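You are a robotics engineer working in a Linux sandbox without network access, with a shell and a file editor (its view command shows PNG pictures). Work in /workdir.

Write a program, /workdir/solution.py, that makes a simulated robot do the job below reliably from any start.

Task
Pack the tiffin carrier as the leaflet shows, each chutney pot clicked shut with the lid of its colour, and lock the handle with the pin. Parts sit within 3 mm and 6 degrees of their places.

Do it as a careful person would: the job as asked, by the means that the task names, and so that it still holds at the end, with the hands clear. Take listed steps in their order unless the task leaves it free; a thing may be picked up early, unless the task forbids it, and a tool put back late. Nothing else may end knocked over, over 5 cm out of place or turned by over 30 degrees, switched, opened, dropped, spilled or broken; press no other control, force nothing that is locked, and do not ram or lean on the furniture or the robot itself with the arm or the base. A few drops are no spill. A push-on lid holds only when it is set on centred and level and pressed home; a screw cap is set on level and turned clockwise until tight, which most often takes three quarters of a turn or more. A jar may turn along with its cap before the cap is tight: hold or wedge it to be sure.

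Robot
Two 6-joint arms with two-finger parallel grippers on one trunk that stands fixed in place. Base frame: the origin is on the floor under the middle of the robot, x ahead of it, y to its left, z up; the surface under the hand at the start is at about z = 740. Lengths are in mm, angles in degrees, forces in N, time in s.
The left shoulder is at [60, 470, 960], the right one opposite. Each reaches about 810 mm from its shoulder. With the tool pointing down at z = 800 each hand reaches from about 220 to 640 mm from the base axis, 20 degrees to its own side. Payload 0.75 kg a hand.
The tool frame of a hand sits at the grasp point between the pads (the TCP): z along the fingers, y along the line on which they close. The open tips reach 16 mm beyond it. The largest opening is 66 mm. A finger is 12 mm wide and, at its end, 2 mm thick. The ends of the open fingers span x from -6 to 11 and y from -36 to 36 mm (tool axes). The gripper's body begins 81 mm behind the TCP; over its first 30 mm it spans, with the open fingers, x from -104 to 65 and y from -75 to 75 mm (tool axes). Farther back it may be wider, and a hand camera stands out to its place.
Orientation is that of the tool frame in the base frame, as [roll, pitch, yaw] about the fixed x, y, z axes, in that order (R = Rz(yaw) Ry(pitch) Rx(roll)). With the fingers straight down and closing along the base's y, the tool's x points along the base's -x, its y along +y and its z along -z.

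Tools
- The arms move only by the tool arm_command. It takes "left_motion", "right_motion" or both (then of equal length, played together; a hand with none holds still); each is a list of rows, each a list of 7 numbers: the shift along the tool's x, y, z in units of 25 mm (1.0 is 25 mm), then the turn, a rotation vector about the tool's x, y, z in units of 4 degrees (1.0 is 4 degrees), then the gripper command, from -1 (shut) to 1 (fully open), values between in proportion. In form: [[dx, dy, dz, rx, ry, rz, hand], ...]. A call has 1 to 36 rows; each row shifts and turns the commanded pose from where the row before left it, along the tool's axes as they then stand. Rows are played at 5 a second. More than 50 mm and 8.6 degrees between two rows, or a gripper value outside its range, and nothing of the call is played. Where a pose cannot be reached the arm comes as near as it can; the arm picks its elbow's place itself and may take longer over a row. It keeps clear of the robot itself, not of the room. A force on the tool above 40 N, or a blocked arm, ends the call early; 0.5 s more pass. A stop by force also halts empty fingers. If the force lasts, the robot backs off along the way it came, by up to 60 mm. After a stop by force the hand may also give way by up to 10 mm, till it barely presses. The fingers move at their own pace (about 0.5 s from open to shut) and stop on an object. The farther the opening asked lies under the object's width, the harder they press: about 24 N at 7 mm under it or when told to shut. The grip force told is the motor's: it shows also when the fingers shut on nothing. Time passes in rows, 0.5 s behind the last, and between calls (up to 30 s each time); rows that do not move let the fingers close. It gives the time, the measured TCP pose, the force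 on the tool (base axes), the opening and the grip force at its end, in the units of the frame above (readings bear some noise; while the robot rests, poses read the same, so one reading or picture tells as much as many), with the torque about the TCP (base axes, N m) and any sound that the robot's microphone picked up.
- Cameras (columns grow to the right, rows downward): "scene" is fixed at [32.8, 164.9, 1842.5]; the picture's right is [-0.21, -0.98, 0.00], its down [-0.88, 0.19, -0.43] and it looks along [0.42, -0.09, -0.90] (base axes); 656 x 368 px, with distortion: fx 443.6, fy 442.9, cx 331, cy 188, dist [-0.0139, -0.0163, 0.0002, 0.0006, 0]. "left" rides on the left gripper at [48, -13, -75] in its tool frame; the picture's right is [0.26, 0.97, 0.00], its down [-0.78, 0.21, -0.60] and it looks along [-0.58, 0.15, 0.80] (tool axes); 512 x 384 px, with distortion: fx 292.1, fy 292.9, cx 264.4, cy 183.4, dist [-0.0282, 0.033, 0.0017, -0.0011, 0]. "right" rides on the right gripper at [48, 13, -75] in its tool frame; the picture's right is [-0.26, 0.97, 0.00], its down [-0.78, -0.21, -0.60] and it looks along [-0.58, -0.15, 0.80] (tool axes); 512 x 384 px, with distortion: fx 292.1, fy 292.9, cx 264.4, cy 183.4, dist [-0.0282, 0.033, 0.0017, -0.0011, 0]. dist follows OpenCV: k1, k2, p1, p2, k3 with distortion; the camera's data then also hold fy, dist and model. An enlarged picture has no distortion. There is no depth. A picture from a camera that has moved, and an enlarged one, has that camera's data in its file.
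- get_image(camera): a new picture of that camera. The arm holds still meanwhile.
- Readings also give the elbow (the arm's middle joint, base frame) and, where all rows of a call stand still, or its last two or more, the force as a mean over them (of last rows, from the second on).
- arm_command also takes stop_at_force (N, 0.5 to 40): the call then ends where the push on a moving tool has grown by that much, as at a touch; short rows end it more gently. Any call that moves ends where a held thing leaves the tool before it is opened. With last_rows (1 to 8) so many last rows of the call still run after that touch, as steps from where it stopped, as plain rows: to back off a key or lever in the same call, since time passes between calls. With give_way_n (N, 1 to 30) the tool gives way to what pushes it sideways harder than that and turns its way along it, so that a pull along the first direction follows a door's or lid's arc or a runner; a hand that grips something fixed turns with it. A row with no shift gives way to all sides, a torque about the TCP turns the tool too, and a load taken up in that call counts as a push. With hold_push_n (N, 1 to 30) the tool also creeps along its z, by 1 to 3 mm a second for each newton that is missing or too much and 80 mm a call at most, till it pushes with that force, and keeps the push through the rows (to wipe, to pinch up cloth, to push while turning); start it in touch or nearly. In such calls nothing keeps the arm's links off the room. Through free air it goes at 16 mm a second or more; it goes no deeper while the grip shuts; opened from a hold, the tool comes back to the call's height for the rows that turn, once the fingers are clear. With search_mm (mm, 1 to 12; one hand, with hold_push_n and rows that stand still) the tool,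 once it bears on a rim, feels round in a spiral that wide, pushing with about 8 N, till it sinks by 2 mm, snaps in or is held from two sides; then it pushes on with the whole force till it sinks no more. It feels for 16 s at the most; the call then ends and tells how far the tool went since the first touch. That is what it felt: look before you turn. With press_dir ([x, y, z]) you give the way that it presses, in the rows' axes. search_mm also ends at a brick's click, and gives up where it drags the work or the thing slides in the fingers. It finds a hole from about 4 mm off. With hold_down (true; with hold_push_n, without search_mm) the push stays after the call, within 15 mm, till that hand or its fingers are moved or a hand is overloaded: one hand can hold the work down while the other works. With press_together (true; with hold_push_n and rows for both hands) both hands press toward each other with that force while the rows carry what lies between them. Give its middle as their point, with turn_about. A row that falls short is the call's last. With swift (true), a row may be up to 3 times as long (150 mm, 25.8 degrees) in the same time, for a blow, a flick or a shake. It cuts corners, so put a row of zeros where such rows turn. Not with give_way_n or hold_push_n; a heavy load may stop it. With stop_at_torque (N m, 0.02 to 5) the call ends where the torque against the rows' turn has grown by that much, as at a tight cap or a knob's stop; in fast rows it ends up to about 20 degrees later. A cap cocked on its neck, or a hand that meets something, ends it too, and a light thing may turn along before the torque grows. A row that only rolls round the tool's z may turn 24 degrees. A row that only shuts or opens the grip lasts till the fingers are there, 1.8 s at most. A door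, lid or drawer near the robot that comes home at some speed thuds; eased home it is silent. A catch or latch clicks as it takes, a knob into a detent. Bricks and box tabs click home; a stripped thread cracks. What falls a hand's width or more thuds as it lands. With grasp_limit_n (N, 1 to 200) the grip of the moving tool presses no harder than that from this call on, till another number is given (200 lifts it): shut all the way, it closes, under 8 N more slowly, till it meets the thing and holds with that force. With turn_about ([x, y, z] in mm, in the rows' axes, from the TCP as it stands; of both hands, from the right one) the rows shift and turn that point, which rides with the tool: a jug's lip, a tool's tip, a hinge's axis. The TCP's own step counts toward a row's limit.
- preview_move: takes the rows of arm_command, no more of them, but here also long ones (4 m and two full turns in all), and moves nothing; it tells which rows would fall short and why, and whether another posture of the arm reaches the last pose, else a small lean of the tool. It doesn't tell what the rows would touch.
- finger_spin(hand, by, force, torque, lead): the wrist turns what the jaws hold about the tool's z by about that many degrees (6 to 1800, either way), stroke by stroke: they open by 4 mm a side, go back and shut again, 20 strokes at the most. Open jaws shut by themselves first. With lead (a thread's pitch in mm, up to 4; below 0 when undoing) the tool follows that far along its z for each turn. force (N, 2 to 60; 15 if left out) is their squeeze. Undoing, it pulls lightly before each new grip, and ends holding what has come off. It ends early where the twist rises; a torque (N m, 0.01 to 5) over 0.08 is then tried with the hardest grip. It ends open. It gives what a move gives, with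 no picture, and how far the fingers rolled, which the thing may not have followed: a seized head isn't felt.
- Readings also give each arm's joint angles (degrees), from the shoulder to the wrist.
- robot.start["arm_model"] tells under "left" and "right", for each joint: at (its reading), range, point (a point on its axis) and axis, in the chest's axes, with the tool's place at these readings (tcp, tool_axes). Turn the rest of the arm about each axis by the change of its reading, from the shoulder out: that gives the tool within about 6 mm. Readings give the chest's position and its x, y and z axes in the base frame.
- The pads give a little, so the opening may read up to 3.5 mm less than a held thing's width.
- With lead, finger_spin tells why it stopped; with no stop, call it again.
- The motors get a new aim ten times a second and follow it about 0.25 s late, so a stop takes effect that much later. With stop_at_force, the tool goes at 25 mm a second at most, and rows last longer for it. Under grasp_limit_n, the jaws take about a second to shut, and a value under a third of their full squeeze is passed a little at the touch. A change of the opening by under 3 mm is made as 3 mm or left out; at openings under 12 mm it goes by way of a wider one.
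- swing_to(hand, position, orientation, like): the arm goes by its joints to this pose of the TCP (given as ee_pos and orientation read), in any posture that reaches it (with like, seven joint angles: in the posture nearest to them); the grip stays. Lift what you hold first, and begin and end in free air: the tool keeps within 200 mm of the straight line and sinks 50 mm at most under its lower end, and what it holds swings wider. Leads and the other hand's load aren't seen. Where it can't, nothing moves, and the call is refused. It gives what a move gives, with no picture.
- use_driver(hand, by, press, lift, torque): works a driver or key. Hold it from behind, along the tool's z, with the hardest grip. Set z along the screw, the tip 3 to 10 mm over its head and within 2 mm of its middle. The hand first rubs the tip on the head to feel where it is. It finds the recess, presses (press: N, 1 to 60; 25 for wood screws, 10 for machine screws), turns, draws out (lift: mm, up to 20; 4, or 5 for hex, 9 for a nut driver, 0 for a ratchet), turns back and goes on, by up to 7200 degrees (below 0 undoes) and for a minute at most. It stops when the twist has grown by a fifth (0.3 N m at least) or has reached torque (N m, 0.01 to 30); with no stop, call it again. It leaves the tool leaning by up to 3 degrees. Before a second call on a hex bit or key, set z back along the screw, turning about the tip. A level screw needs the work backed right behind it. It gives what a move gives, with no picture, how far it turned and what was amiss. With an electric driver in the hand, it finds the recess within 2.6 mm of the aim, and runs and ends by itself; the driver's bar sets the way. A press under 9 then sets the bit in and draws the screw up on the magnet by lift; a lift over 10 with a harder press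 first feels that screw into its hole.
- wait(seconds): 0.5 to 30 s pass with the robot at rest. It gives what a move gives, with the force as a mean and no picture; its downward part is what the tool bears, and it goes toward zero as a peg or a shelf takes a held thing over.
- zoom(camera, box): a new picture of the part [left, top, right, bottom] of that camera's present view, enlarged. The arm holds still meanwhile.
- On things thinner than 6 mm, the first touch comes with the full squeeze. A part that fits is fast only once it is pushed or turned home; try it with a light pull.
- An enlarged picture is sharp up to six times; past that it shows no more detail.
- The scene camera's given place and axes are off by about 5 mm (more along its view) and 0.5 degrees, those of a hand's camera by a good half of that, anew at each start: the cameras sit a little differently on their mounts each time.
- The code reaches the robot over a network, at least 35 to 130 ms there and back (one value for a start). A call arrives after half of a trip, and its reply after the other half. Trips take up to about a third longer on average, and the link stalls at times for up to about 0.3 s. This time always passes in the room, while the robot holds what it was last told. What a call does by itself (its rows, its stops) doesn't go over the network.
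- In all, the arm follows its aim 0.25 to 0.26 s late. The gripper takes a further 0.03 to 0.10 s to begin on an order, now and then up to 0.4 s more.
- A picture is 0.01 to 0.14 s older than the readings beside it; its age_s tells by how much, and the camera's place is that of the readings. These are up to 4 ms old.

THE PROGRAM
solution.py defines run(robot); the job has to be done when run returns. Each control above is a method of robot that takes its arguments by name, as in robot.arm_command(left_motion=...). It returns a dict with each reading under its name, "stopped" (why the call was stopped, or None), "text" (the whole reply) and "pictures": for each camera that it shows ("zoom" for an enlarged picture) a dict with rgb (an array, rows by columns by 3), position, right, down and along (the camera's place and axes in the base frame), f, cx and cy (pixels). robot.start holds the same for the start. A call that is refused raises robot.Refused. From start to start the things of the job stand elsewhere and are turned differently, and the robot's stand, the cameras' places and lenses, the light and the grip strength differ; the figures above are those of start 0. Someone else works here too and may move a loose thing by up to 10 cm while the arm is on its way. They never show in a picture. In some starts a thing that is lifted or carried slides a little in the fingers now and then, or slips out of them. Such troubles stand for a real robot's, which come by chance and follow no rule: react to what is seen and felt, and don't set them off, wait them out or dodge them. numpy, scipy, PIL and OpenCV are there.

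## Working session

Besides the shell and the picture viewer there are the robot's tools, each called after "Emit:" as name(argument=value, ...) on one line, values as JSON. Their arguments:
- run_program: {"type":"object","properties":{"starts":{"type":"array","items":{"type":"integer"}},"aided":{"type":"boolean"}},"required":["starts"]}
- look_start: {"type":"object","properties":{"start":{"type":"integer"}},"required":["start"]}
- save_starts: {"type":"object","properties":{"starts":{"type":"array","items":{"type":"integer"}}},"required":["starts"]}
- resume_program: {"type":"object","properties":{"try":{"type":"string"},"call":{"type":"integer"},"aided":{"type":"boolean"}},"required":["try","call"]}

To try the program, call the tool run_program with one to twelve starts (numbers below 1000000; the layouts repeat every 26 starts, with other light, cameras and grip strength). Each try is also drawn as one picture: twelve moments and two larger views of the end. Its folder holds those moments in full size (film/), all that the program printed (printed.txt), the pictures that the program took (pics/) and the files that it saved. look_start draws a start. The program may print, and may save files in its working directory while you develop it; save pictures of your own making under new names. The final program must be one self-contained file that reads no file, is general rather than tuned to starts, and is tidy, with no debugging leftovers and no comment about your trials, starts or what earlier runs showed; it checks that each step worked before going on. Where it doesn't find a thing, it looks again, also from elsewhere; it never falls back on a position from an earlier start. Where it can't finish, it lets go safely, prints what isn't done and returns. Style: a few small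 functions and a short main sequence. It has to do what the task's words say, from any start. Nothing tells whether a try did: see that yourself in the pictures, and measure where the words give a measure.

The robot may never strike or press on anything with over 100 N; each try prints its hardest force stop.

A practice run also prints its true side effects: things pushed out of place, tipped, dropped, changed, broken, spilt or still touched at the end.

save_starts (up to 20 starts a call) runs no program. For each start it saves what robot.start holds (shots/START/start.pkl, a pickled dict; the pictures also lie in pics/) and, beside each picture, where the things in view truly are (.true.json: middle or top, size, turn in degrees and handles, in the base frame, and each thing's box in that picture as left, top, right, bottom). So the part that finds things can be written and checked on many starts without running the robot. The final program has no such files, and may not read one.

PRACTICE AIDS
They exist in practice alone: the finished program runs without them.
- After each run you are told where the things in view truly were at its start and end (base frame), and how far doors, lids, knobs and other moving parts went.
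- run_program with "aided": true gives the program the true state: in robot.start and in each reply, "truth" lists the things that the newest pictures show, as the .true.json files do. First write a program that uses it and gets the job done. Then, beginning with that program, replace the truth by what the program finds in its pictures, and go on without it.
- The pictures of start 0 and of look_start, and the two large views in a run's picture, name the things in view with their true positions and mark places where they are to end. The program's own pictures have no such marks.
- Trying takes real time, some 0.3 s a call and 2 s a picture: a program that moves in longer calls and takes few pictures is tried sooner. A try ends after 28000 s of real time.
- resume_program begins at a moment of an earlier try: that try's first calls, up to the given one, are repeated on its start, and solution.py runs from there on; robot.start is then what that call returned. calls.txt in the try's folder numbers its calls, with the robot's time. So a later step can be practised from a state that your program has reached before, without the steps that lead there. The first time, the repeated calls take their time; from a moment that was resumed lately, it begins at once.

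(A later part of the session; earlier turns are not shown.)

```bash
cd /workdir; cat src/d_shapes.py src/e_fit.py
```

```text
# ---------------------------------------------------------------- the parts' shapes

def disc(radius, z, n=72, x=0.0):
    a = np.arange(n) * 2 * np.pi / n
    return np.column_stack([x + radius * np.cos(a), radius * np.sin(a), np.full(n, float(z))])


def can(radius, z0, z1, n=48):
    return np.vstack([disc(radius, z0, n), disc(radius, z1, n)])


def rod(radius, x0, x1, z=0.0, n=32):
    return can(radius, x0, x1, n)[:, [2, 0, 1]] + Z * z


def box(xs, ys, zs):
    return np.array(list(itertools.product(xs, ys, zs)), float)


def ball(radius, n=400):
    z, a = np.linspace(-1, 1, n), np.arange(n) * np.pi * (3 - 5 ** 0.5)
    return radius * np.column_stack([np.sqrt(1 - z * z) * np.cos(a), np.sqrt(1 - z * z) * np.sin(a), z])


def span(low, high, step=4.0):
    return np.linspace(low, high, int((high - low) / step) + 2)


def beads(radius, *points):
    """Spheres as rows of x, y, z and radius; bodies to keep clear of are made of them."""
    points = np.vstack(points)
    return np.column_stack([points, np.full(len(points), float(radius))])


def carry_beads(T, body):
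    return np.column_stack([carry(T, body[:, :3]), body[:, 3]])


def likeness(colours, cue):
    """From 0 to 1: how much these colours look like a part with this cue, and not like the table."""
    logs = np.log(colours + 4)
    a, b = logs[..., 0] - logs[..., 1], logs[..., 1] - logs[..., 2]
    ramp = lambda v, low, high: np.clip((v - low) / (high - low), 0, 1)
    if cue == "green":
        return ramp(-a, 0.05, 0.3) * ramp(b, -0.02, 0.1)
    if cue == "red":
        return ramp(1.3 * a - b, 0.15, 0.55)
    if cue == "food":
        return ramp(b - 1.3 * a, 0.08, 0.3) * ramp(a, -0.15, -0.05)
    if cue == "warm":
        return ramp(a + b, 0.35, 0.85)
    if cue == "black":
        return ramp(-logs[..., 0], -5.0, -4.3) * ramp(-a - b, -0.6, -0.3)
    if cue == "vivid":
        return ramp(abs(1.3 * a - b), 0.18, 0.32)
    if cue == "paper":
        return ramp(logs[..., 1], 4.6, 4.9) * ramp(-a - b, -0.6, -0.3)
    return ramp(-a - b, -0.6, -0.15)


class Shape:
    """A rigid part as convex pieces, each with the colour cue of its outline ("any": just an edge).

    The first piece's cue and its middle height serve to find the part. body is what a hand must keep clear
    of, rest the height of its origin above the table, period the turn after which it looks the same (0: it
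    is round), freedom the sigma of its pose as it lies about, and slack how far its outline may stray.
    """

    def __init__(self, name, pieces, body=(), rest=0.0, period=0, freedom=(8, 8, 5, 0, 0, 0), slack=0.15, rough=None):
        self.name, self.pieces, self.rest, self.period, self.rough = name, pieces, rest, period, rough or self
        self.body, self.freedom, self.slack = np.vstack([np.zeros((0, 4)), *body]), np.array(freedom, float), slack
        self.corners = np.vstack([points for points, _ in pieces])
        self.middle = (self.corners.min(0) + self.corners.max(0)) / 2
        self.hull = np.vstack([self.corners, self.corners[self.corners[:, 2] < 100] * [1, 1, 0]])
        self.size = float(np.linalg.norm(self.corners - self.middle, axis=1).max())
        self.small = self.size < 45

    def squashed(self, M):
        return Shape(self.name, [(carry(M, points), cue) for points, cue in self.pieces], slack=self.slack)

    def plain(self):
        """The shape as it is seen against steel: food shows by any warm hue, and steel by its edges alone."""
        cues = {"steel": "any", "food": "warm"}
        return Shape(self.name, [(points, cues.get(cue, cue)) for points, cue in self.pieces], slack=self.slack)


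RIM, RIM_HEIGHT, TIN_FLOOR, SEAT, PITCH = 61.5, 48.4, 4.0, 6.0, 42.0
LANE, WELL, QUARTER, CAP_HEIGHT, HANDLE_HEIGHT = 31.5, 38.1, 25.0, 20.0, 151.4
POST, POST_TOP, HOLE_HEIGHT = 67.5, 174.3, 159.5
TURNING = (8, 8, 3, 0, 0, 6)

TIN = Shape("tin", [(disc(RIM, RIM_HEIGHT, 96), "steel")]
            + [(box([62 * sx, 75 * sx], [8.5 * sy, 11 * sy], [44]), "steel") for sx in (1, -1) for sy in (1, -1)],
            [beads(1, *(disc(RIM - 1, z, 96) for z in span(12, 47, 8))), beads(3, box([-72, -66, 66, 72], [-9, 9], [37]))],
            period=180, freedom=TURNING)
RIM_TOP = [(disc(60.85, RIM_HEIGHT, 128), 1.7)] + [
    (box(span(64 * sx, 73 * sx, 2 * sx), [9.75 * sy], [41.1]), 2.4) for sx in (1, -1) for sy in (1, -1)]
INSIDES = [
    Shape("ribbed tin", [(box(span(-46, 46, 3), [y], [17.3]), 2.4) for y in (-15.5, 15.5)],
          [beads(1, box(span(-48, 48), [-15.5, 15.5], [16.3]))]),
    Shape("three-well tin", [(disc(18.1, 12.6, 36, x), 1.8) for x in (-WELL, 0, WELL)],
          [beads(1, *(disc(18, 11.6, 24, x) for x in (-WELL, 0, WELL)))]),
    Shape("quartered tin", [(box(span(-55, 55, 3), [0], [26.5]), 2.4), (box([0], span(-55, 55, 3), [26.5]), 2.4)],
          [beads(1, box(span(-58, 58), [0], [18, 25.5]), box([0], span(-58, 58), [18, 25.5]))])]
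TINS = [Shape(inside.name, RIM_TOP + inside.pieces, [TIN.body, inside.body], period=180, freedom=TURNING, rough=TIN)
        for inside in INSIDES]

BASE = Shape("base", [(disc(72, 6, 96), "steel")])
POSTS = Shape("uprights", [(np.vstack([box([s * (POST - 1.25), s * (POST + 1.25)], [-7, 7], [130, 166.3]),
                                       box([s * (POST - 1), s * (POST + 1)], [-2.4, 2.4], [POST_TOP])]), "any") for s in (1, -1)])
HOLES = Shape("holes", POSTS.pieces + [(rod(4.3, s * POST - 1.25, s * POST - 1.2, HOLE_HEIGHT), "any") for s in (1, -1)])
CARRIER = Shape("carrier", BASE.pieces + POSTS.pieces,
                [beads(5, disc(67, 6, 64)), beads(1.3, box([-POST, POST], [-5.7, 0, 5.7], span(10, POST_TOP - 1)))],
                period=180, freedom=TURNING)
LID = Shape("tiffin lid", [(disc(62, 9, 96), "steel"), (can(17.6, 9.8, 19), "black")],
            [beads(3, *(disc(r, 6, 64) for r in (25, 42, 59)), disc(14.5, 16, 16))], freedom=(8, 8, 3, 0, 0, 0))
HANDLE = Shape("handle", [(box([-78, 78], [-14, 14], [2.5]), "steel"),
                          (np.vstack([rod(9, -33.5, 33.5, 44), rod(7.5, -35, 35, 44)]), "black")],
               [beads(2, box(span(-76, 76), [-12, 0, 12], [1])), beads(3, box([-46, 46], [-8, 8], span(4, 44))),
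                beads(9, box(span(-36, 36), [0], [44]))], rest=20.6, period=180, freedom=TURNING)
PIN = Shape("pin", [(rod(3, -78, 77), "steel"), (np.vstack([rod(9, -100.5, -81.5), rod(7.5, -102, -80)]), "black")],
            [beads(3, box(span(-78, 77), [0], [0])), beads(9, box(span(-95, -87), [0], [0]))],
            rest=24.2, period=360, freedom=TURNING)
TIP = Shape("tip", [(np.vstack([rod(3, 62, 77), rod(1.6, 79, 80)]), "any")], slack=0.05)
STAND = beads(2, box(span(-90, 90, 6), span(-22, 22, 6), [6]), box([-66, -60, -54, 54, 60, 66], span(-22, 22), [20]))

ROLL = Shape("cheela roll", [(rod(12.8, -34.5, 34.5), "food")],
             [beads(13, box(span(-22, 22), [0], [0])), beads(4, rod(9, -31, 31, n=10))],
             rest=12.6, period=180, freedom=(8, 8, 5, 0, 6, 8), slack=0.4)
LADDOO = Shape("laddoo", [(ball(17.0), "food")], [beads(17, np.zeros(3))], rest=16.3, slack=0.4)
POTS = {colour: Shape(colour + " pot", [(can(radius, 0.5, 26.7), colour)], [beads(3, can(13, 3, 24, 20), can(13, 10, 17, 20))])
        for colour, radius in (("green", 15.6), ("red", 16.0))}
CAPS = {colour: Shape(colour + " lid", [(can(18.4, 0, 9.5), colour)], [beads(5, disc(13.4, 5, 16), disc(4, 5, 4))])
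        for colour in ("green", "red")}

# ---------------------------------------------------------------- finding and fitting

def outline(view, points, T):
    """Points along a convex piece's outline in a view, with their pixels and outward normals."""
    uv = view.project(carry(T, points))
    k = cv2.convexHull(uv.astype(np.float32), returnPoints=False)[:, 0]
    k = np.r_[k, k[0]]
    sides = np.diff(uv[k], axis=0)
    run = np.r_[0, np.cumsum(np.linalg.norm(sides, axis=1))]
    n = int(np.clip(run[-1] / 4, 12, 100))
    at = (np.arange(n) + 0.5) * run[-1] / n
    P = np.column_stack([np.interp(at, run, points[k, axis]) for axis in range(3)])
    along = unit(sides[np.minimum(np.searchsorted(run, at, "right"), len(sides)) - 1])
    return P, view.project(carry(T, P)), np.column_stack([along[:, 1], -along[:, 0]])


def edge_profiles(view, points, cue, T, s, wide):
    """Across a convex piece's outline, at these offsets: how strong an edge is, and how like the piece's own."""
    P, uv, normal = outline(view, points, T)
    at = lambda d: view.sample(uv[:, None] + normal[:, None] * (s + d)[:, None])
    (within, clear_within), (beyond, clear_beyond) = at(-wide), at(wide)
    if cue == "any":
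        likely = np.linalg.norm(np.log(within + 20) - np.log(beyond + 20), axis=2) / 0.3
    else:
        likely = (likeness(within, cue) - likeness(beyond, cue)) / 0.7
    return P, uv, normal, np.linalg.norm(at(0.5)[0] - at(-0.5)[0], axis=2), likely * clear_within * clear_beyond


def ridge_profiles(view, points, width, T, s):
    """The same across a bright level strip of this width, such as the top of a steel rim."""
    ahead = unit(np.gradient(points, axis=0))
    uv, on, beside = (view.project(carry(T, points + d)) for d in (0, ahead, np.cross(Z, ahead) * width / 2))
    normal = unit(on - uv)[:, ::-1] * [1, -1]
    half = np.maximum(abs(np.sum((beside - uv) * normal, 1, keepdims=True)), 1.0)
    samples = [view.sample(uv[:, None] + normal[:, None] * (s + side * (half + d))[..., None]) for d in (-0.8, 0.8) for side in (1, -1)]
    white = np.log([np.minimum(colours[..., 1], colours[..., 2]) + 20 for colours, _ in samples])
    strength = np.sqrt(np.maximum(white[:2] - white[2:], 0).prod(0))
    return points, uv, normal, strength, strength / 0.1 * samples[2][1] * samples[3][1]


def edge_marks(view, shape, T, reach, plain=True):
    """For each outline point in sight: the point, the edge's pixel, the normal, the edge's offset in mm
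    and whether there is a likely edge within reach at all. Pieces without a colour cue count if plain."""
    mm = view.pixel(carry(T, shape.middle))
    far = max(reach / mm, 1.5)
    step = max(0.5, far / 24)
    s = np.arange(-round(far / step), round(far / step) + 1) * step
    marks = [np.zeros((0, 9))]
    for points, cue in [piece for piece in shape.pieces if plain or piece[1] != "any"]:
        if isinstance(cue, str):
            P, uv, normal, strength, likely = edge_profiles(view, points, cue, T, s, 1.5 if cue == "any" else max(2, 0.5 / mm))
        else:
            P, uv, normal, strength, likely = ridge_profiles(view, points, cue, T, s)
        likely = np.clip(likely, 0, 1)
        k = np.argmax((np.sqrt(strength) * likely * np.exp(-(s / far) ** 2))[:, 1:-1], 1) + 1
        rows = np.arange(len(k))
        low, peak, high = (strength[rows, k + d] for d in (-1, 0, 1))
        offset = s[k] + step * np.clip((low - high) / np.minimum(2 * (low - 2 * peak + high), -1e-3), -1, 1)
        found = likely[rows, k] > 0.3
        marks.append(np.column_stack([P, uv + normal * offset[:, None], normal, offset * mm, found])[view.sample(uv)[1]])
    return np.vstack(marks)


def mark_misses(view, T, marks):
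    """By how many pixels the outline at pose T misses these edge marks."""
    return np.sum((view.project(carry(T, marks[:, :3])) - marks[:, 3:5]) * marks[:, 5:7], axis=1)


def nudge(T, x, about):
    return about @ shift(x[:3]) @ turn(x[3:]) @ inv(about) @ T


def views_of(views, shape, T, most=8):
    """Those views that show this place best."""
    point = carry(T, shape.middle)
    seen = [view for view in views if view.sample(view.project(point[None]))[1][0]]
    return sorted(seen, key=lambda view: view.pixel(point) / unit(view.eye - point)[2] ** 2)[:most]


def support(views, shape, T):
    """The share of the outline in sight that has an edge right on it; 0 if too little is in sight."""
    hits = []
    for view in views:
        near = 2 * shape.slack + max(0.25, 0.7 * view.pixel(carry(T, shape.middle)))
        marks = edge_marks(view, shape, T, min(2.0, 2 * near), shape.pieces[0][1] == "any")
        hits += list(marks[:, 8] * (abs(marks[:, 7]) < near))
    return np.mean(hits) if len(hits) >= 15 else 0.0


def fit(views, shape, T, sigma=None, about=None, reach=8.0):
    """The pose near T at which the shape's outline lies on the pictures' edges, and its support.

    sigma tells how free the pose is along and about the axes of the frame about (by default the part's own).
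    """
    sigma = shape.freedom if sigma is None else np.array(sigma, float)
    about = T if about is None else about
    x = np.zeros(6)
    for reach in np.geomspace(reach, 1.0, 6) if views else ():
        now = nudge(T, x, about)
        seen = [(view, view.pixel(carry(now, shape.middle)), edge_marks(view, shape, now, reach, reach <= 2.2)) for view in views]
        seen = [(view, mm, marks[marks[:, 8] > 0]) for view, mm, marks in seen]

        def misses(x):
            moved = nudge(T, x, about)
            return np.concatenate([mark_misses(view, moved, marks) * mm / np.hypot(shape.slack, 0.4 * mm)
                                   for view, mm, marks in seen])

        x = solve(misses, x, sigma, [1.5 * reach] * 2, trust=0.3 * reach)
    return nudge(T, x, about), support(views, shape, nudge(T, x, about))


def plan_view(views, cue, xs, ys, z, steep=8, doubt=1e-3):
    """The mean likeness of each point of a level grid over the views, the steep ones counting most."""
    grid = np.dstack([*np.meshgrid(xs, ys, indexing="ij"), np.full((len(xs), len(ys)), z)]).astype(np.float32)
    total, weight = np.zeros((2,) + grid.shape[:2], np.float32)
    for view in views:
        colours, clear = view.sample(view.project(grid))
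        w = clear * unit(view.eye - grid)[..., 2] ** steep
        total += w * likeness(colours, cue)
        weight += w
    return total / np.maximum(weight, doubt)


def stencil(shape, yaw, step):
    """A filter that answers to the shape's outline from above: plus just inside it, minus just outside."""
    cue, half = shape.pieces[0][1], int((np.linalg.norm(shape.corners[:, :2], axis=1).max() + 8) / step)
    cover = np.zeros((16 * half + 8,) * 2, np.uint8)
    for points, _ in shape.pieces:
        if abs(points[:, 2].mean() - shape.pieces[0][0][:, 2].mean()) < 5:
            flat = carry(turn(Z * yaw), points)[:, 1::-1] * 8 / step + 8 * half + 4
            cv2.fillConvexPoly(cover, cv2.convexHull(flat.astype(np.int32)), 255)
    cover = cv2.resize(cover.astype(np.float32), (2 * half + 1,) * 2, interpolation=cv2.INTER_AREA)
    kernel = cv2.GaussianBlur(cover, (0, 0), 1.0 / step) - cv2.GaussianBlur(cover, (0, 0), 4.0 / step)
    return 2 * kernel / abs(kernel).sum()


def find(views, shape, low, high, count, z=None):
    """Up to count fitted poses of the shape between these corners of the table, each with its support."""
    step, z, fine, shape = 2.0, TABLE + shape.rest if z is None else z, shape, shape.rough
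    xs, ys = (np.arange(a - shape.size, b + shape.size, step) for a, b in zip(low, high))
    image = plan_view(views, shape.pieces[0][1], xs, ys, z + shape.pieces[0][0][:, 2].mean())
    best, yaws = np.zeros((2,) + image.shape, np.float32)
    for yaw in np.arange(0, max(shape.period, 1), 150 / shape.size):
        answer = cv2.filter2D(image, -1, stencil(shape, yaw, step), borderType=cv2.BORDER_REPLICATE)
        yaws[answer > best], best = yaw, np.maximum(best, answer)
    found = []
    for _ in range(count):
        i, j = np.unravel_index(best.argmax(), best.shape)
        T = upright([xs[i], ys[j], z], yaws[i, j])
        for model in dict.fromkeys([shape, fine]):
            T, share = fit(views_of(views, shape, T), model, T, reach=6.0)
        found.append((T, share))
        cv2.circle(best, (int(j), int(i)), int(0.8 * shape.size / step), 0.0, -1)
    return sorted(found, key=lambda pair: -pair[1])
```

```bash
cd /workdir; cat src/f_world.py src/g_plan.py
```

```text
# ---------------------------------------------------------------- the table and what is on it

SURVEY = [(-50, 25, 50, -10, 110, -100), (-10, 15, 95, -60, 90, -60), (-65, 10, 80, 10, 90, -50), (-65, 5, 90, 15, 85, -15),
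          (-65, 10, 90, 50, 80, 50), (-65, 5, 105, 65, 45, 100), (-65, -5, 100, 35, 45, 115), (-55, 35, 55, 40, 95, 140),
          (-55, 35, 45, 50, 90, 135), (15, 25, 65, 15, 105, 130), (25, 0, 100, -5, 65, 100), (45, -20, 115, -15, 105, 65),
          (45, -10, 125, -55, 85, -20), (25, -10, 120, -60, 65, -30), (40, -5, 115, -60, 75, -80), (25, 25, 70, -55, 70, -110)]
PARK = (20, -35, 120, 0, 90, 0)
AREA = (220, -480), (800, 720)
LEAFLET_SLOPE = 1.75
PLATFORM = beads(10, box(span(130, 208, 13), span(-640, 640, 13), [826]))
KIT = [CARRIER, *TINS, LID, HANDLE, PIN, *[LADDOO] * 4, *[ROLL] * 3, *[POTS["green"]] * 2, POTS["red"], *[CAPS["green"]] * 2, CAPS["red"]]


class Thing:
    """A part of the kit. Its pose is None while it is not found; once packed, it moves with the carrier."""

    def __init__(self, shape):
        self.shape, self.name, self.pose, self.home = shape, shape.name, None, None
        self.packed, self.troubles = shape is CARRIER, 0

    def body(self):
        return carry_beads(self.pose, self.shape.body)


class World:
    """Both arms, the parts of the kit, and everything else as spheres to keep clear of."""

    def __init__(self, robot):
        self.arms = self.packer, self.helper = Arm(robot, "left"), Arm(robot, "right")
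        self.things = [Thing(shape) for shape in KIT]
        self.carrier, self.clutter, self.ground = self.things[0], PLATFORM, np.zeros((0, 3))
        self.swerves = itertools.cycle([0, 0, 5, 5, -5, -5])

    def of(self, shape):
        return [thing for thing in self.things if thing.shape is shape]

    def obstacles(self, *but):
        return np.vstack([self.clutter] + [thing.body() for thing in self.things if thing not in but and thing.pose is not None])

    def taken(self):
        return [carry(thing.pose, thing.shape.middle) for thing in self.things if thing.pose is not None]

    def top(self):
        """The uppermost of the carrier, the tins and their lid, as far as they are packed."""
        return [thing for thing in self.things[:5] if thing.packed][-1]

    def move_stack(self, thing, pose):
        """Moves the carrier and all that is packed, so that this one of them is at this pose."""
        change = pose @ inv(thing.pose)
        for other in self.things:
            if other.packed:
                other.pose = change @ other.pose


def convincing(shape, share):
    return share > (0.55 if shape.pieces[0][1] in ("green", "red", "food", "warm") else 0.4)


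def candidates(views, shape, count, taken, area=AREA, z=None):
    """Up to count convincing poses of the shape that are not where another thing is."""
    poses = []
    for T, share in find(views, shape, *area, 2 * count + 4, z):
        middle = carry(T, shape.middle)
        if convincing(shape, share) and all(np.linalg.norm((middle - other)[:2]) > 22 for other in taken):
            poses.append(T)
            taken = taken + [middle]
    return poses[:count]


def turn_to_posts(views, T):
    """The pose of a carrier whose base is at T, turned so that its uprights match the pictures."""
    views = views_of(views, POSTS, T, 6)
    T = max((upright(T[:3, 3], yaw) for yaw in np.arange(0, 180, 1.0)), key=lambda T: support(views, POSTS, T))
    return fit(views, CARRIER, T, reach=2.0)[0]


def identify(world, views):
    """Gives every thing without a pose one from these views, if it can be found."""
    if world.carrier.pose is None:
        for T in candidates(views, BASE, 1, world.taken()):
            world.carrier.pose = turn_to_posts(views, T)
    tins = [(thing, inside) for thing, inside in zip(world.things[1:], INSIDES) if thing.pose is None]
    poses = candidates(views, TIN, len(tins), world.taken()) if tins else []
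    fits = [[fit(views_of(views, TIN, T), thing.shape, T, reach=4.0)[0] for T in poses] for thing, _ in tins]
    match = [support(views_of(views, TIN, T), inside, T) for (_, inside), row in zip(tins, fits) for T in row]
    for i, j in zip(*linear_sum_assignment(-np.reshape(match, (len(tins), len(poses))))):
        tins[i][0].pose = fits[i][j]
    for shape in dict.fromkeys(KIT[4:]):
        missing = [thing for thing in world.of(shape) if thing.pose is None]
        for thing, T in zip(missing, candidates(views, shape, len(missing), world.taken()) if missing else []):
            thing.pose = T


def refine(world, views, pairs):
    """Fits the calibration and all poses together to the features and the outlines, with the table level."""
    things = [thing for thing in world.things if thing.pose is not None]
    flat = [thing.shape in (CARRIER, LID, *TINS) for thing in things]
    sigma = np.array([thing.shape.freedom for thing in things])
    sigma[flat, 2] = 0.4
    for _ in range(2):
        seen = [[(view, marks[marks[:, 8] > 0]) for view in views_of(views, thing.shape, thing.pose, 12)
                 for marks in [edge_marks(view, thing.shape, thing.pose, 2.0)]] for thing in things]
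        for thing in itertools.compress(things, flat):
            thing.pose[2, 3] = TABLE
        poses = lambda x: [nudge(thing.pose, d, thing.pose) for thing, d in zip(things, x.reshape(-1, 6))]

        def misses(x):
            return np.concatenate([epipolar_misses(views, pairs)] + [
                mark_misses(view, T, marks) * 0.25 / (thing.shape.slack + 0.2)
                for thing, T, sights in zip(things, poses(x), seen) for view, marks in sights])

        for thing, T in zip(things, poses(calibrate(world.arms, views, misses, [2.0, 0.7, 0.5], sigma.ravel()))):
            thing.pose = T


def map_clutter(world, views):
    """Maps the bare table, and the heights of what is not of the kit: leaflets, the board, tall coloured things."""
    xs, ys = (np.arange(a - 80, b + 80, 6.0) for a, b in zip(*AREA))
    for view, thing in itertools.product(views, world.things):
        if thing.pose is not None:
            view.cover(carry(thing.pose, thing.shape.hull), 3.0)
    covered = plan_view(views, "steel", xs, ys, TABLE + 4) > 0.7
    paper = ndimage.binary_closing(covered & (plan_view(views, "paper", xs, ys, TABLE, 3) > 0.25), np.ones((5, 3)))
    paper = ndimage.binary_opening(paper & (xs > world.carrier.pose[0, 3])[:, None], np.ones((15, 5)))
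    depth = np.cumsum(np.cumsum(paper, 0) > 0, 0) * 6.0
    heights = np.maximum(covered * 8.0, np.where(depth < 190, np.minimum(depth * LEAFLET_SLOPE, 280), 0))
    for z in range(50, 120, 10):
        tall = ndimage.binary_opening(plan_view(views, "vivid", xs, ys, TABLE + z, 1, 2.0) > 0.6, np.ones((3, 3)))
        heights[tall & (heights < z)] = z
    zs = np.arange(4, 280, 8.0)
    full = heights[..., None] > zs
    skin = full & ~ndimage.binary_erosion(full, border_value=1)
    skin[..., 0] &= ~ndimage.binary_erosion(full[..., 0], iterations=2, border_value=1)
    stands = [carry_beads(upright([*thing.pose[:2, 3], TABLE], yaw_of(thing.pose)), STAND)
              for thing in world.of(HANDLE) + world.of(PIN) if thing.pose is not None]
    world.clutter = np.vstack([beads(4, box(xs, ys, TABLE + zs)[skin.ravel()]), *stands, PLATFORM])
    world.clutter[world.clutter[:, 2] > TABLE + 25, 3] = 9
    world.ground = box(xs, ys, [TABLE])[ndimage.binary_erosion(heights == 0, iterations=4).ravel()]

# ---------------------------------------------------------------- planning grips and ways

class Solid:
    """A convex body, held as planes that bound it."""

    def __init__(self, corners):
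        self.corners, self.middle, self.half = corners, (corners.min(0) + corners.max(0)) / 2, np.ptp(corners, axis=0) / 2
        self.normals = np.vstack([np.unique(ConvexHull(corners).equations[:, :3].round(3), axis=0), ball(1, 70)])
        self.offsets = (corners @ self.normals.T).max(0)

    def gap(self, points, radii, enough):
        """The least gap to these spheres (their middles as three rows), or enough if it is more."""
        off = abs(points - self.middle[:, None]) - self.half[:, None]
        near = np.maximum(np.maximum(off[0], off[1]), off[2]) < enough + radii
        return ((self.normals @ points[:, near] - self.offsets[:, None]).max(0) - radii[near]).min(initial=enough)


FINGER = Solid(np.vstack([box(xs, ys, [z]) for z, xs, ys in [
    (16, (-4, 8), (0, 2)), (-29.5, (-22, 23), (2.5, 21)), (-47, (-27.5, 27.5), (3.5, 26)), (-74, (-19, 19), (4, 26))]]))
BODY = [Solid(corners) for corners in (
    box([-20, 20], [-75, 75], [-98, -74]), box([-31, 31], [-50, 50], [-99, -95]), box([-38, 16], [-17, 17], [-131, -98]),
    np.vstack([box([x], [-21, 21], [z]) for x, z in [(-104, -96), (-114, -118), (-73, -136), (-38, -134), (-38, -115)]]),
    np.vstack([disc(27, -131, 12), can(42, -240, -185, 12)]))]
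CAMERA = {side: Solid(np.vstack([ball(13, 30) + [53, -13 * side, -82], [[20, -5 * side, -98]]])) for side in (1, -1)}
DOWN = turn(Y * 180)


def room(arm, T, opening, obstacles, enough=12.0, load=None):
    """The least gap between the hand at T, with its load, and the obstacles or the table.

    The fingers may come closer than the rest, so their gaps count for more.
    """
    points, radii = T[:3, :3].T @ (obstacles[:, :3] - T[:3, 3]).T, obstacles[:, 3]
    folded = np.array([points[0], abs(points[1]) - opening / 2, points[2]])
    tips = carry(T, box([-4, 8], [-opening / 2 - 2, opening / 2 + 2], [16]))[:, 2].min() - TABLE
    gap = min(enough, 3 * tips, 2 + 1.5 * FINGER.gap(folded, radii, (enough - 2) / 1.5))
    for solid in BODY + [CAMERA[arm.side]] + ([load] if load else []):
        if gap > -3:
            gap = solid.gap(points, radii, min(gap, (solid.corners @ T[2, :3]).min() + T[2, 3] - TABLE))
    return gap


def around(obstacles, point, radius):
    """Those obstacles that a hand working at this point may meet."""
    offsets = obstacles[:, :3] - point
    return obstacles[np.hypot(offsets[:, 0], offsets[:, 1]) < np.minimum(radius, 90 + 3 * (offsets[:, 2] + 10))]


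class Grip:
    """A way to hold a part: the tool's pose in the part's frame, the width between the pads, the squeeze,
    the height from which the part is let go, and a cost for being awkward."""

    def __init__(self, contact, pad, lean, width, force, tilt=0.0, drop=0.0, cost=0.0, aside=0.0):
        self.pose = contact @ turn(X * tilt) @ turn(Y * -lean) @ DOWN @ shift([-2 - aside, 0, -pad])
        self.width, self.force, self.drop = width, force, drop
        self.cost = cost + 0.1 * ((lean + 5) / 25) ** 2 + 0.05 * (tilt / 25) ** 2 + 0.03 * drop


@functools.cache
def grips_of(shape, loose=False):
    """The ways to hold a part; loose ones are for moving it from one place on the table to another."""
    leans = range(-30, 46, 5)
    if shape in TINS:
        return [Grip(turn(Z * side) @ shift([0, RIM - 1, RIM_HEIGHT - 19]) @ turn(Z * flip), 16, lean, 2, 200,
                     cost=abs(lean) / 100 + abs(side) / 300)
                for side in (-16, 0, 16) for flip in (0, 180) for lean in range(-30, 31, 5)]
    if shape is ROLL and loose:
        return [Grip(shift(X * along), 12, lean, 25, 3, tilt, 1, abs(along) / 150)
                for along in (-20, -10, 0, 10, 20) for lean in leans[::2] for tilt in range(-24, 25, 8)]
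    if shape is LADDOO and loose:
        return [Grip(np.eye(4), 12, lean, 33, 3, tilt, 1) for lean in leans for tilt in (-20, 0, 20)]
    if shape is ROLL:
        return [Grip(shift(X * along), 13.5, lean, 25, 3, tilt, 5 + abs(tilt) / 4 + more, abs(along) / 150)
                for along in range(-20, 21, 8) for lean in range(-24, 41, 8) for tilt in range(-42, 43, 6) for more in (0, 3, 6, 9)]
    if shape is LADDOO:
        return [Grip(np.eye(4), 14.5, lean, 33, 3, tilt, drop) for lean in leans for tilt in (-8, 0, 8) for drop in (1, 4, 7)]
    if shape in POTS.values():
        return [Grip(shift(Z * z), 16, lean, 32, 10, cost=abs(z - 16) / 60) for lean in leans for z in (16, 20)]
    if shape in CAPS.values():
        return [Grip(shift(Z * (2.8 + abs(lean) / 25)), 16, lean, 36.5, 10, aside=np.clip(lean / 6, -3, 3)) for lean in leans]
    if shape is LID:
        return [Grip(shift(Z * (12 + abs(lean) / 15)), 16, lean, 35, 200) for lean in leans]
    if shape is HANDLE:
        return [Grip(shift(Z * 44), 10, lean, 18, 200, tilt) for lean in leans for tilt in range(-20, 21, 10)]
    return [Grip(shift(X * -91), 10, lean, 18, 200, cost=abs(lean - 15) / 40) for lean in range(-15, 56, 5)]


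def alike(shape, pose):
    """The poses in which the part looks the same as in this one."""
    if shape is PIN:
        return [frame(pose[:3, 3], Z, pose[:3, 0]) @ turn(X * roll) for roll in sorted(range(-80, 81, 5), key=abs)]
    return [pose @ turn(Z * yaw) for yaw in range(0, 360, shape.period or 10)]


def inside(world, pose, radius=70):
    return np.linalg.norm((pose - world.carrier.pose)[:2, 3]) < radius


def ways_out(world, shape, pose):
    """Lists of shifts that lead a part from this pose out into free air."""
    if not inside(world, pose):
        return [[Z * z for z in (0, 15, 40)]]
    if shape is PIN:
        return [[-pose[:3, 0] * x for x in (0, 25, 80, 170)]]
    top = world.carrier.pose[2, 3] + POST_TOP + 12 + shape.rest * shape.small - pose[2, 3]
    if not shape.small:
        return [[Z * z for z in (0, 15, (top + 15) / 2, top)]]
    across = world.carrier.pose[:3, 1] * -np.sign(world.carrier.pose[0, 1])
    return [[Z * z for z in (0, 15, 45)] + [Z * (45 + k * max(top - 45, 30)) + across * k * out for k in (0.3, 0.6, 1)]
            for out in (0, 60)]


def way_in(world, pose, grip, way_out):
    """The shifts by which the open hand comes to a part: along its fingers, or as the part leaves the carrier."""
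    return way_out if inside(world, pose) else [-(pose @ grip.pose)[:3, 2] * z for z in (0, 20, 40, 60)]


def rate(world, arm, thing, grip, pose, obstacles, picking, worst=2.5, spare=4.0):
    """The least risk of using this grip at one of the poses that are like this one, that pose, and the way out."""
    best = worst, None, None
    for P in alike(thing.shape, pose):
        T = shift(Z * (0 if picking else grip.drop)) @ P @ grip.pose
        q = arm.joints(T, spare)
        if q is None:
            continue
        base = 0.03 * (q[5] / 150) ** 2 + 0.03 * (q[3] / 60) ** 2 + 0.1 * np.exp((30 - q[2]) / 10)
        gap, checks = grip.width + (9 if picking and not inside(world, P) else 4), []
        if picking and not inside(world, P):
            own = np.vstack([obstacles, carry_beads(P, thing.shape.body - [0, 0, 0, 4])])
            checks = list(zip(way_in(world, P, grip, None), [gap, gap, gap, WIDEST], [own] * 4))
        for way in ways_out(world, thing.shape, P):
            risk = base
            for offset, opening, near in checks + [(offset, gap, obstacles) for offset in way]:
                there = arm.joints(shift(offset) @ T, spare - 2)
                if there is None or abs(there - q).max() > 60:
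                    break
                risk = max(risk, base + np.exp(-room(arm, shift(offset) @ T, opening, near) / 3) + 0.2 * np.exp((26 - there[2]) / 5))
                if risk >= best[0]:
                    break
            else:
                best = risk, P, way
    return best


class Plan:
    """The least risky of these grips for taking a thing at one pose and setting it down at another."""

    def __init__(self, world, arm, thing, source, target, grips=None, worst=4.0):
        near_source, near_target = (around(world.obstacles(thing), P[:3, 3], 250) for P in (source, target))
        self.arm, self.risk, self.grip = arm, worst, None
        for grip in sorted(grips or grips_of(thing.shape), key=lambda grip: grip.cost):
            if grip.cost > self.risk - 0.05 or all(arm.joints(P @ grip.pose, 4.0) is None for P in alike(thing.shape, source)):
                continue
            risk, end, _ = rate(world, arm, thing, grip, target, near_target, False, min(2.5, self.risk - grip.cost))
            if end is not None:
                more, start, way = rate(world, arm, thing, grip, source, near_source, True, min(2.5, self.risk - grip.cost - risk))
                if start is not None:
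                    self.risk, self.grip, self.source, self.way, self.target = grip.cost + risk + more, grip, start, way, target


def good_grips(world, arm, thing, target):
    """Grips of all slants that serve well for setting a thing down at this pose, and the risk of the best."""
    near, least, rated = around(world.obstacles(thing), target[:3, 3], 250), 2.5, {}
    for grip in sorted(grips_of(thing.shape), key=lambda grip: grip.cost):
        slant = tuple(np.round(4 * grip.pose[:2, 2]))
        worst = min(least + 0.6, rated.get(slant, [3.0])[0]) - grip.cost
        risk, end, _ = rate(world, arm, thing, grip, target, near, False, worst) if worst > 0.03 else (0, None, None)
        if end is not None:
            rated[slant], least = (risk + grip.cost, grip), min(least, risk + grip.cost)
    return [grip for risk, grip in rated.values() if risk < least + 0.6], least


def free_spots(world, thing, arm, count):
    """Poses for a thing on bare table, clear of other things, that lie well for this arm and the packing one."""
    others = world.obstacles(thing)
    tree = cKDTree(others[:, :2])
    gaps = tree.query(world.ground[:, :2])[0]
    far = np.max([np.linalg.norm((world.ground - one.shoulder)[:, :2], axis=1) for one in (arm, world.packer)], axis=0)
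    merit, spots = np.minimum(gaps, max(55, thing.shape.size + 15)) - 0.25 * np.maximum(far, 480) - 1e3 * (gaps < 28), []
    for _ in range(count):
        point = world.ground[merit.argmax()]
        merit[np.linalg.norm(world.ground - point, axis=1) < 25] = -np.inf
        for yaw in range(0, max(thing.shape.period, 1), 15):
            pose = upright(point + Z * thing.shape.rest, yaw)
            body = carry_beads(pose, thing.shape.body)
            if (tree.query(body[:, :2])[0] - body[:, 3]).min() > 10:
                spots.append(pose)
    return spots


def plan_for(world, thing, target):
    """The next move that brings a thing toward its target: straight there, or to a spot where it can be taken better."""
    packer, loose = world.packer, grips_of(thing.shape, loose=True)
    grips, least = good_grips(world, packer, thing, target)
    best = Plan(world, packer, thing, thing.pose, target)
    if thing.shape is PIN:
        best = min(best, Plan(world, world.helper, thing, thing.pose, target), key=lambda plan: plan.risk)
    if best.grip and (best.risk < least + 0.5 or not thing.shape.small):
        return best
    bound = best.risk - 0.4
    for arm in world.arms if grips else ():
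        if not Plan(world, arm, thing, thing.pose, thing.pose, loose).grip:
            continue
        spots = free_spots(world, thing, arm, 8)
        onward = [Plan(world, packer, thing, pose, target, grips).risk for pose in spots]
        if min(onward, default=0) > bound and arm is not packer:
            onward = [2.0 + Plan(world, packer, thing, pose, pose, loose[::3]).risk / 4 for pose in spots]
        for risk, pose in sorted(zip(onward, spots), key=lambda pair: pair[0])[:12]:
            plan = Plan(world, arm, thing, thing.pose, pose, loose, min(4.0, 2 * (bound - risk)))
            if plan.grip:
                best, bound = plan, risk + plan.risk / 2 - 0.05
    if best.grip is None:
        raise Trouble(f"no grip reaches the {thing.name}")
    return best


def nearer(world, arm):
    """A shift, of well under 5 cm, by which the tin in this hand can draw a far carrier better into reach."""
    others, middle, tool = world.obstacles(world.carrier, arm.load), world.carrier.pose[:3, 3], arm.tool()
    shifts = sorted(box(span(-42, 42, 6), span(-42, 42, 6), [0]), key=lambda d: (
        max(np.linalg.norm((middle + d - arm.shoulder)[:2]), 590) + 0.3 * np.linalg.norm(d)))
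    free = lambda d: ((np.linalg.norm((others[:, :3] - middle - d)[:, :2], axis=1) - others[:, 3]).min() > 82
                      and room(arm, shift(d) @ tool, 12, others) > 8)
    return next(d for d in shifts if np.linalg.norm(d) < 10 or (np.linalg.norm(d) < 42 and free(d)))


def vantage(world, arm, point, distance, slant=Z):
    """Joint readings, near the present ones, from which the open hand sees this point from about that side."""
    ray, now, options = arm.lens()[:3, :3] @ unit([0, -0.22, 1]), arm.tool(arm.wish), []
    for yaw, *lean in itertools.product(range(-180, 180, 30), range(-60, 61, 15), range(-60, 61, 15)):
        R = turn([*lean, 0]) @ turn(Z * (yaw + yaw_of(now))) @ turn(X * 180)
        T = shift(point - carry(R, arm.lens()[:3, 3] + distance * ray)) @ R
        q = arm.joints(T, 3.0)
        if q is not None:
            options.append((100 * np.linalg.norm(carry(R, ray) + unit(slant)) + 0.1 * np.linalg.norm(q - arm.wish), q))
    obstacles = world.obstacles()
    for _, q in sorted(options, key=lambda pair: pair[0])[:60]:
        if room(arm, arm.tool(q), WIDEST, obstacles, 24.0) > 22:
            return q
    if distance > 400:
        raise Trouble(f"the {arm.name} hand finds no place to look from")
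    return vantage(world, arm, point, distance + 30, slant)


def raised(arm, q, z):
    """The joint readings with the tool lifted to this height, and drawn in as far as that needs."""
    T = arm.tool(q)
    inward = unit((arm.shoulder - T[:3, 3]) * [1, 1, 0])
    lifted = (arm.joints(shift(Z * max(z - T[2, 3], 0) + inward * d) @ T) for d in range(0, 240, 20))
    return next((p for p in lifted if p is not None and abs(p - q).max() < 90), q)


def levelled(arm, q):
    """Joint readings near q at which the load is upright."""
    T = arm.tool(q)
    p = arm.joints(spun(T, np.degrees(np.cross((T @ arm.hold)[:3, 2], Z))))
    return q if p is None or abs(p - q).max() > 30 else p


def route(world, arm, goal):
    """Takes the hand to these joint readings by the lowest way that has room."""
    obstacles, best = world.obstacles(arm.load), (-np.inf, None)
    load = Solid(carry(arm.hold, arm.load.shape.hull)) if arm.load else None
    gap = lambda T: room(arm, T, arm.opening, around(obstacles, T[:3, 3] - Z * 70, 300), 30.0, load)
    ends = [(T[:3, 3], gap(T)) for T in (arm.tool(arm.wish), arm.tool(goal))]
    for z in (0, 840, 890, 940, 990, 1040, 1090):
        stops = [arm.wish, raised(arm, arm.wish, z), raised(arm, goal, z), goal]
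        path = [q for a, b in zip(stops, stops[1:]) for q in np.linspace(a, b, int(abs(a - b).max() / 2.5) + 2)[1:]]
        if arm.load and arm.load.shape in POTS.values():
            path = [levelled(arm, q) for q in path[:-1]] + [goal]
        poses = [arm.tool(q) for q in path]
        spare = min(gap(T) - min(28, *(g + 0.15 * np.linalg.norm(T[:3, 3] - p) for p, g in ends)) for T in poses)
        best = max(best, (spare, path), key=lambda pair: pair[0])
        if spare > -3:
            break
    arm.travel(*best[1])
```

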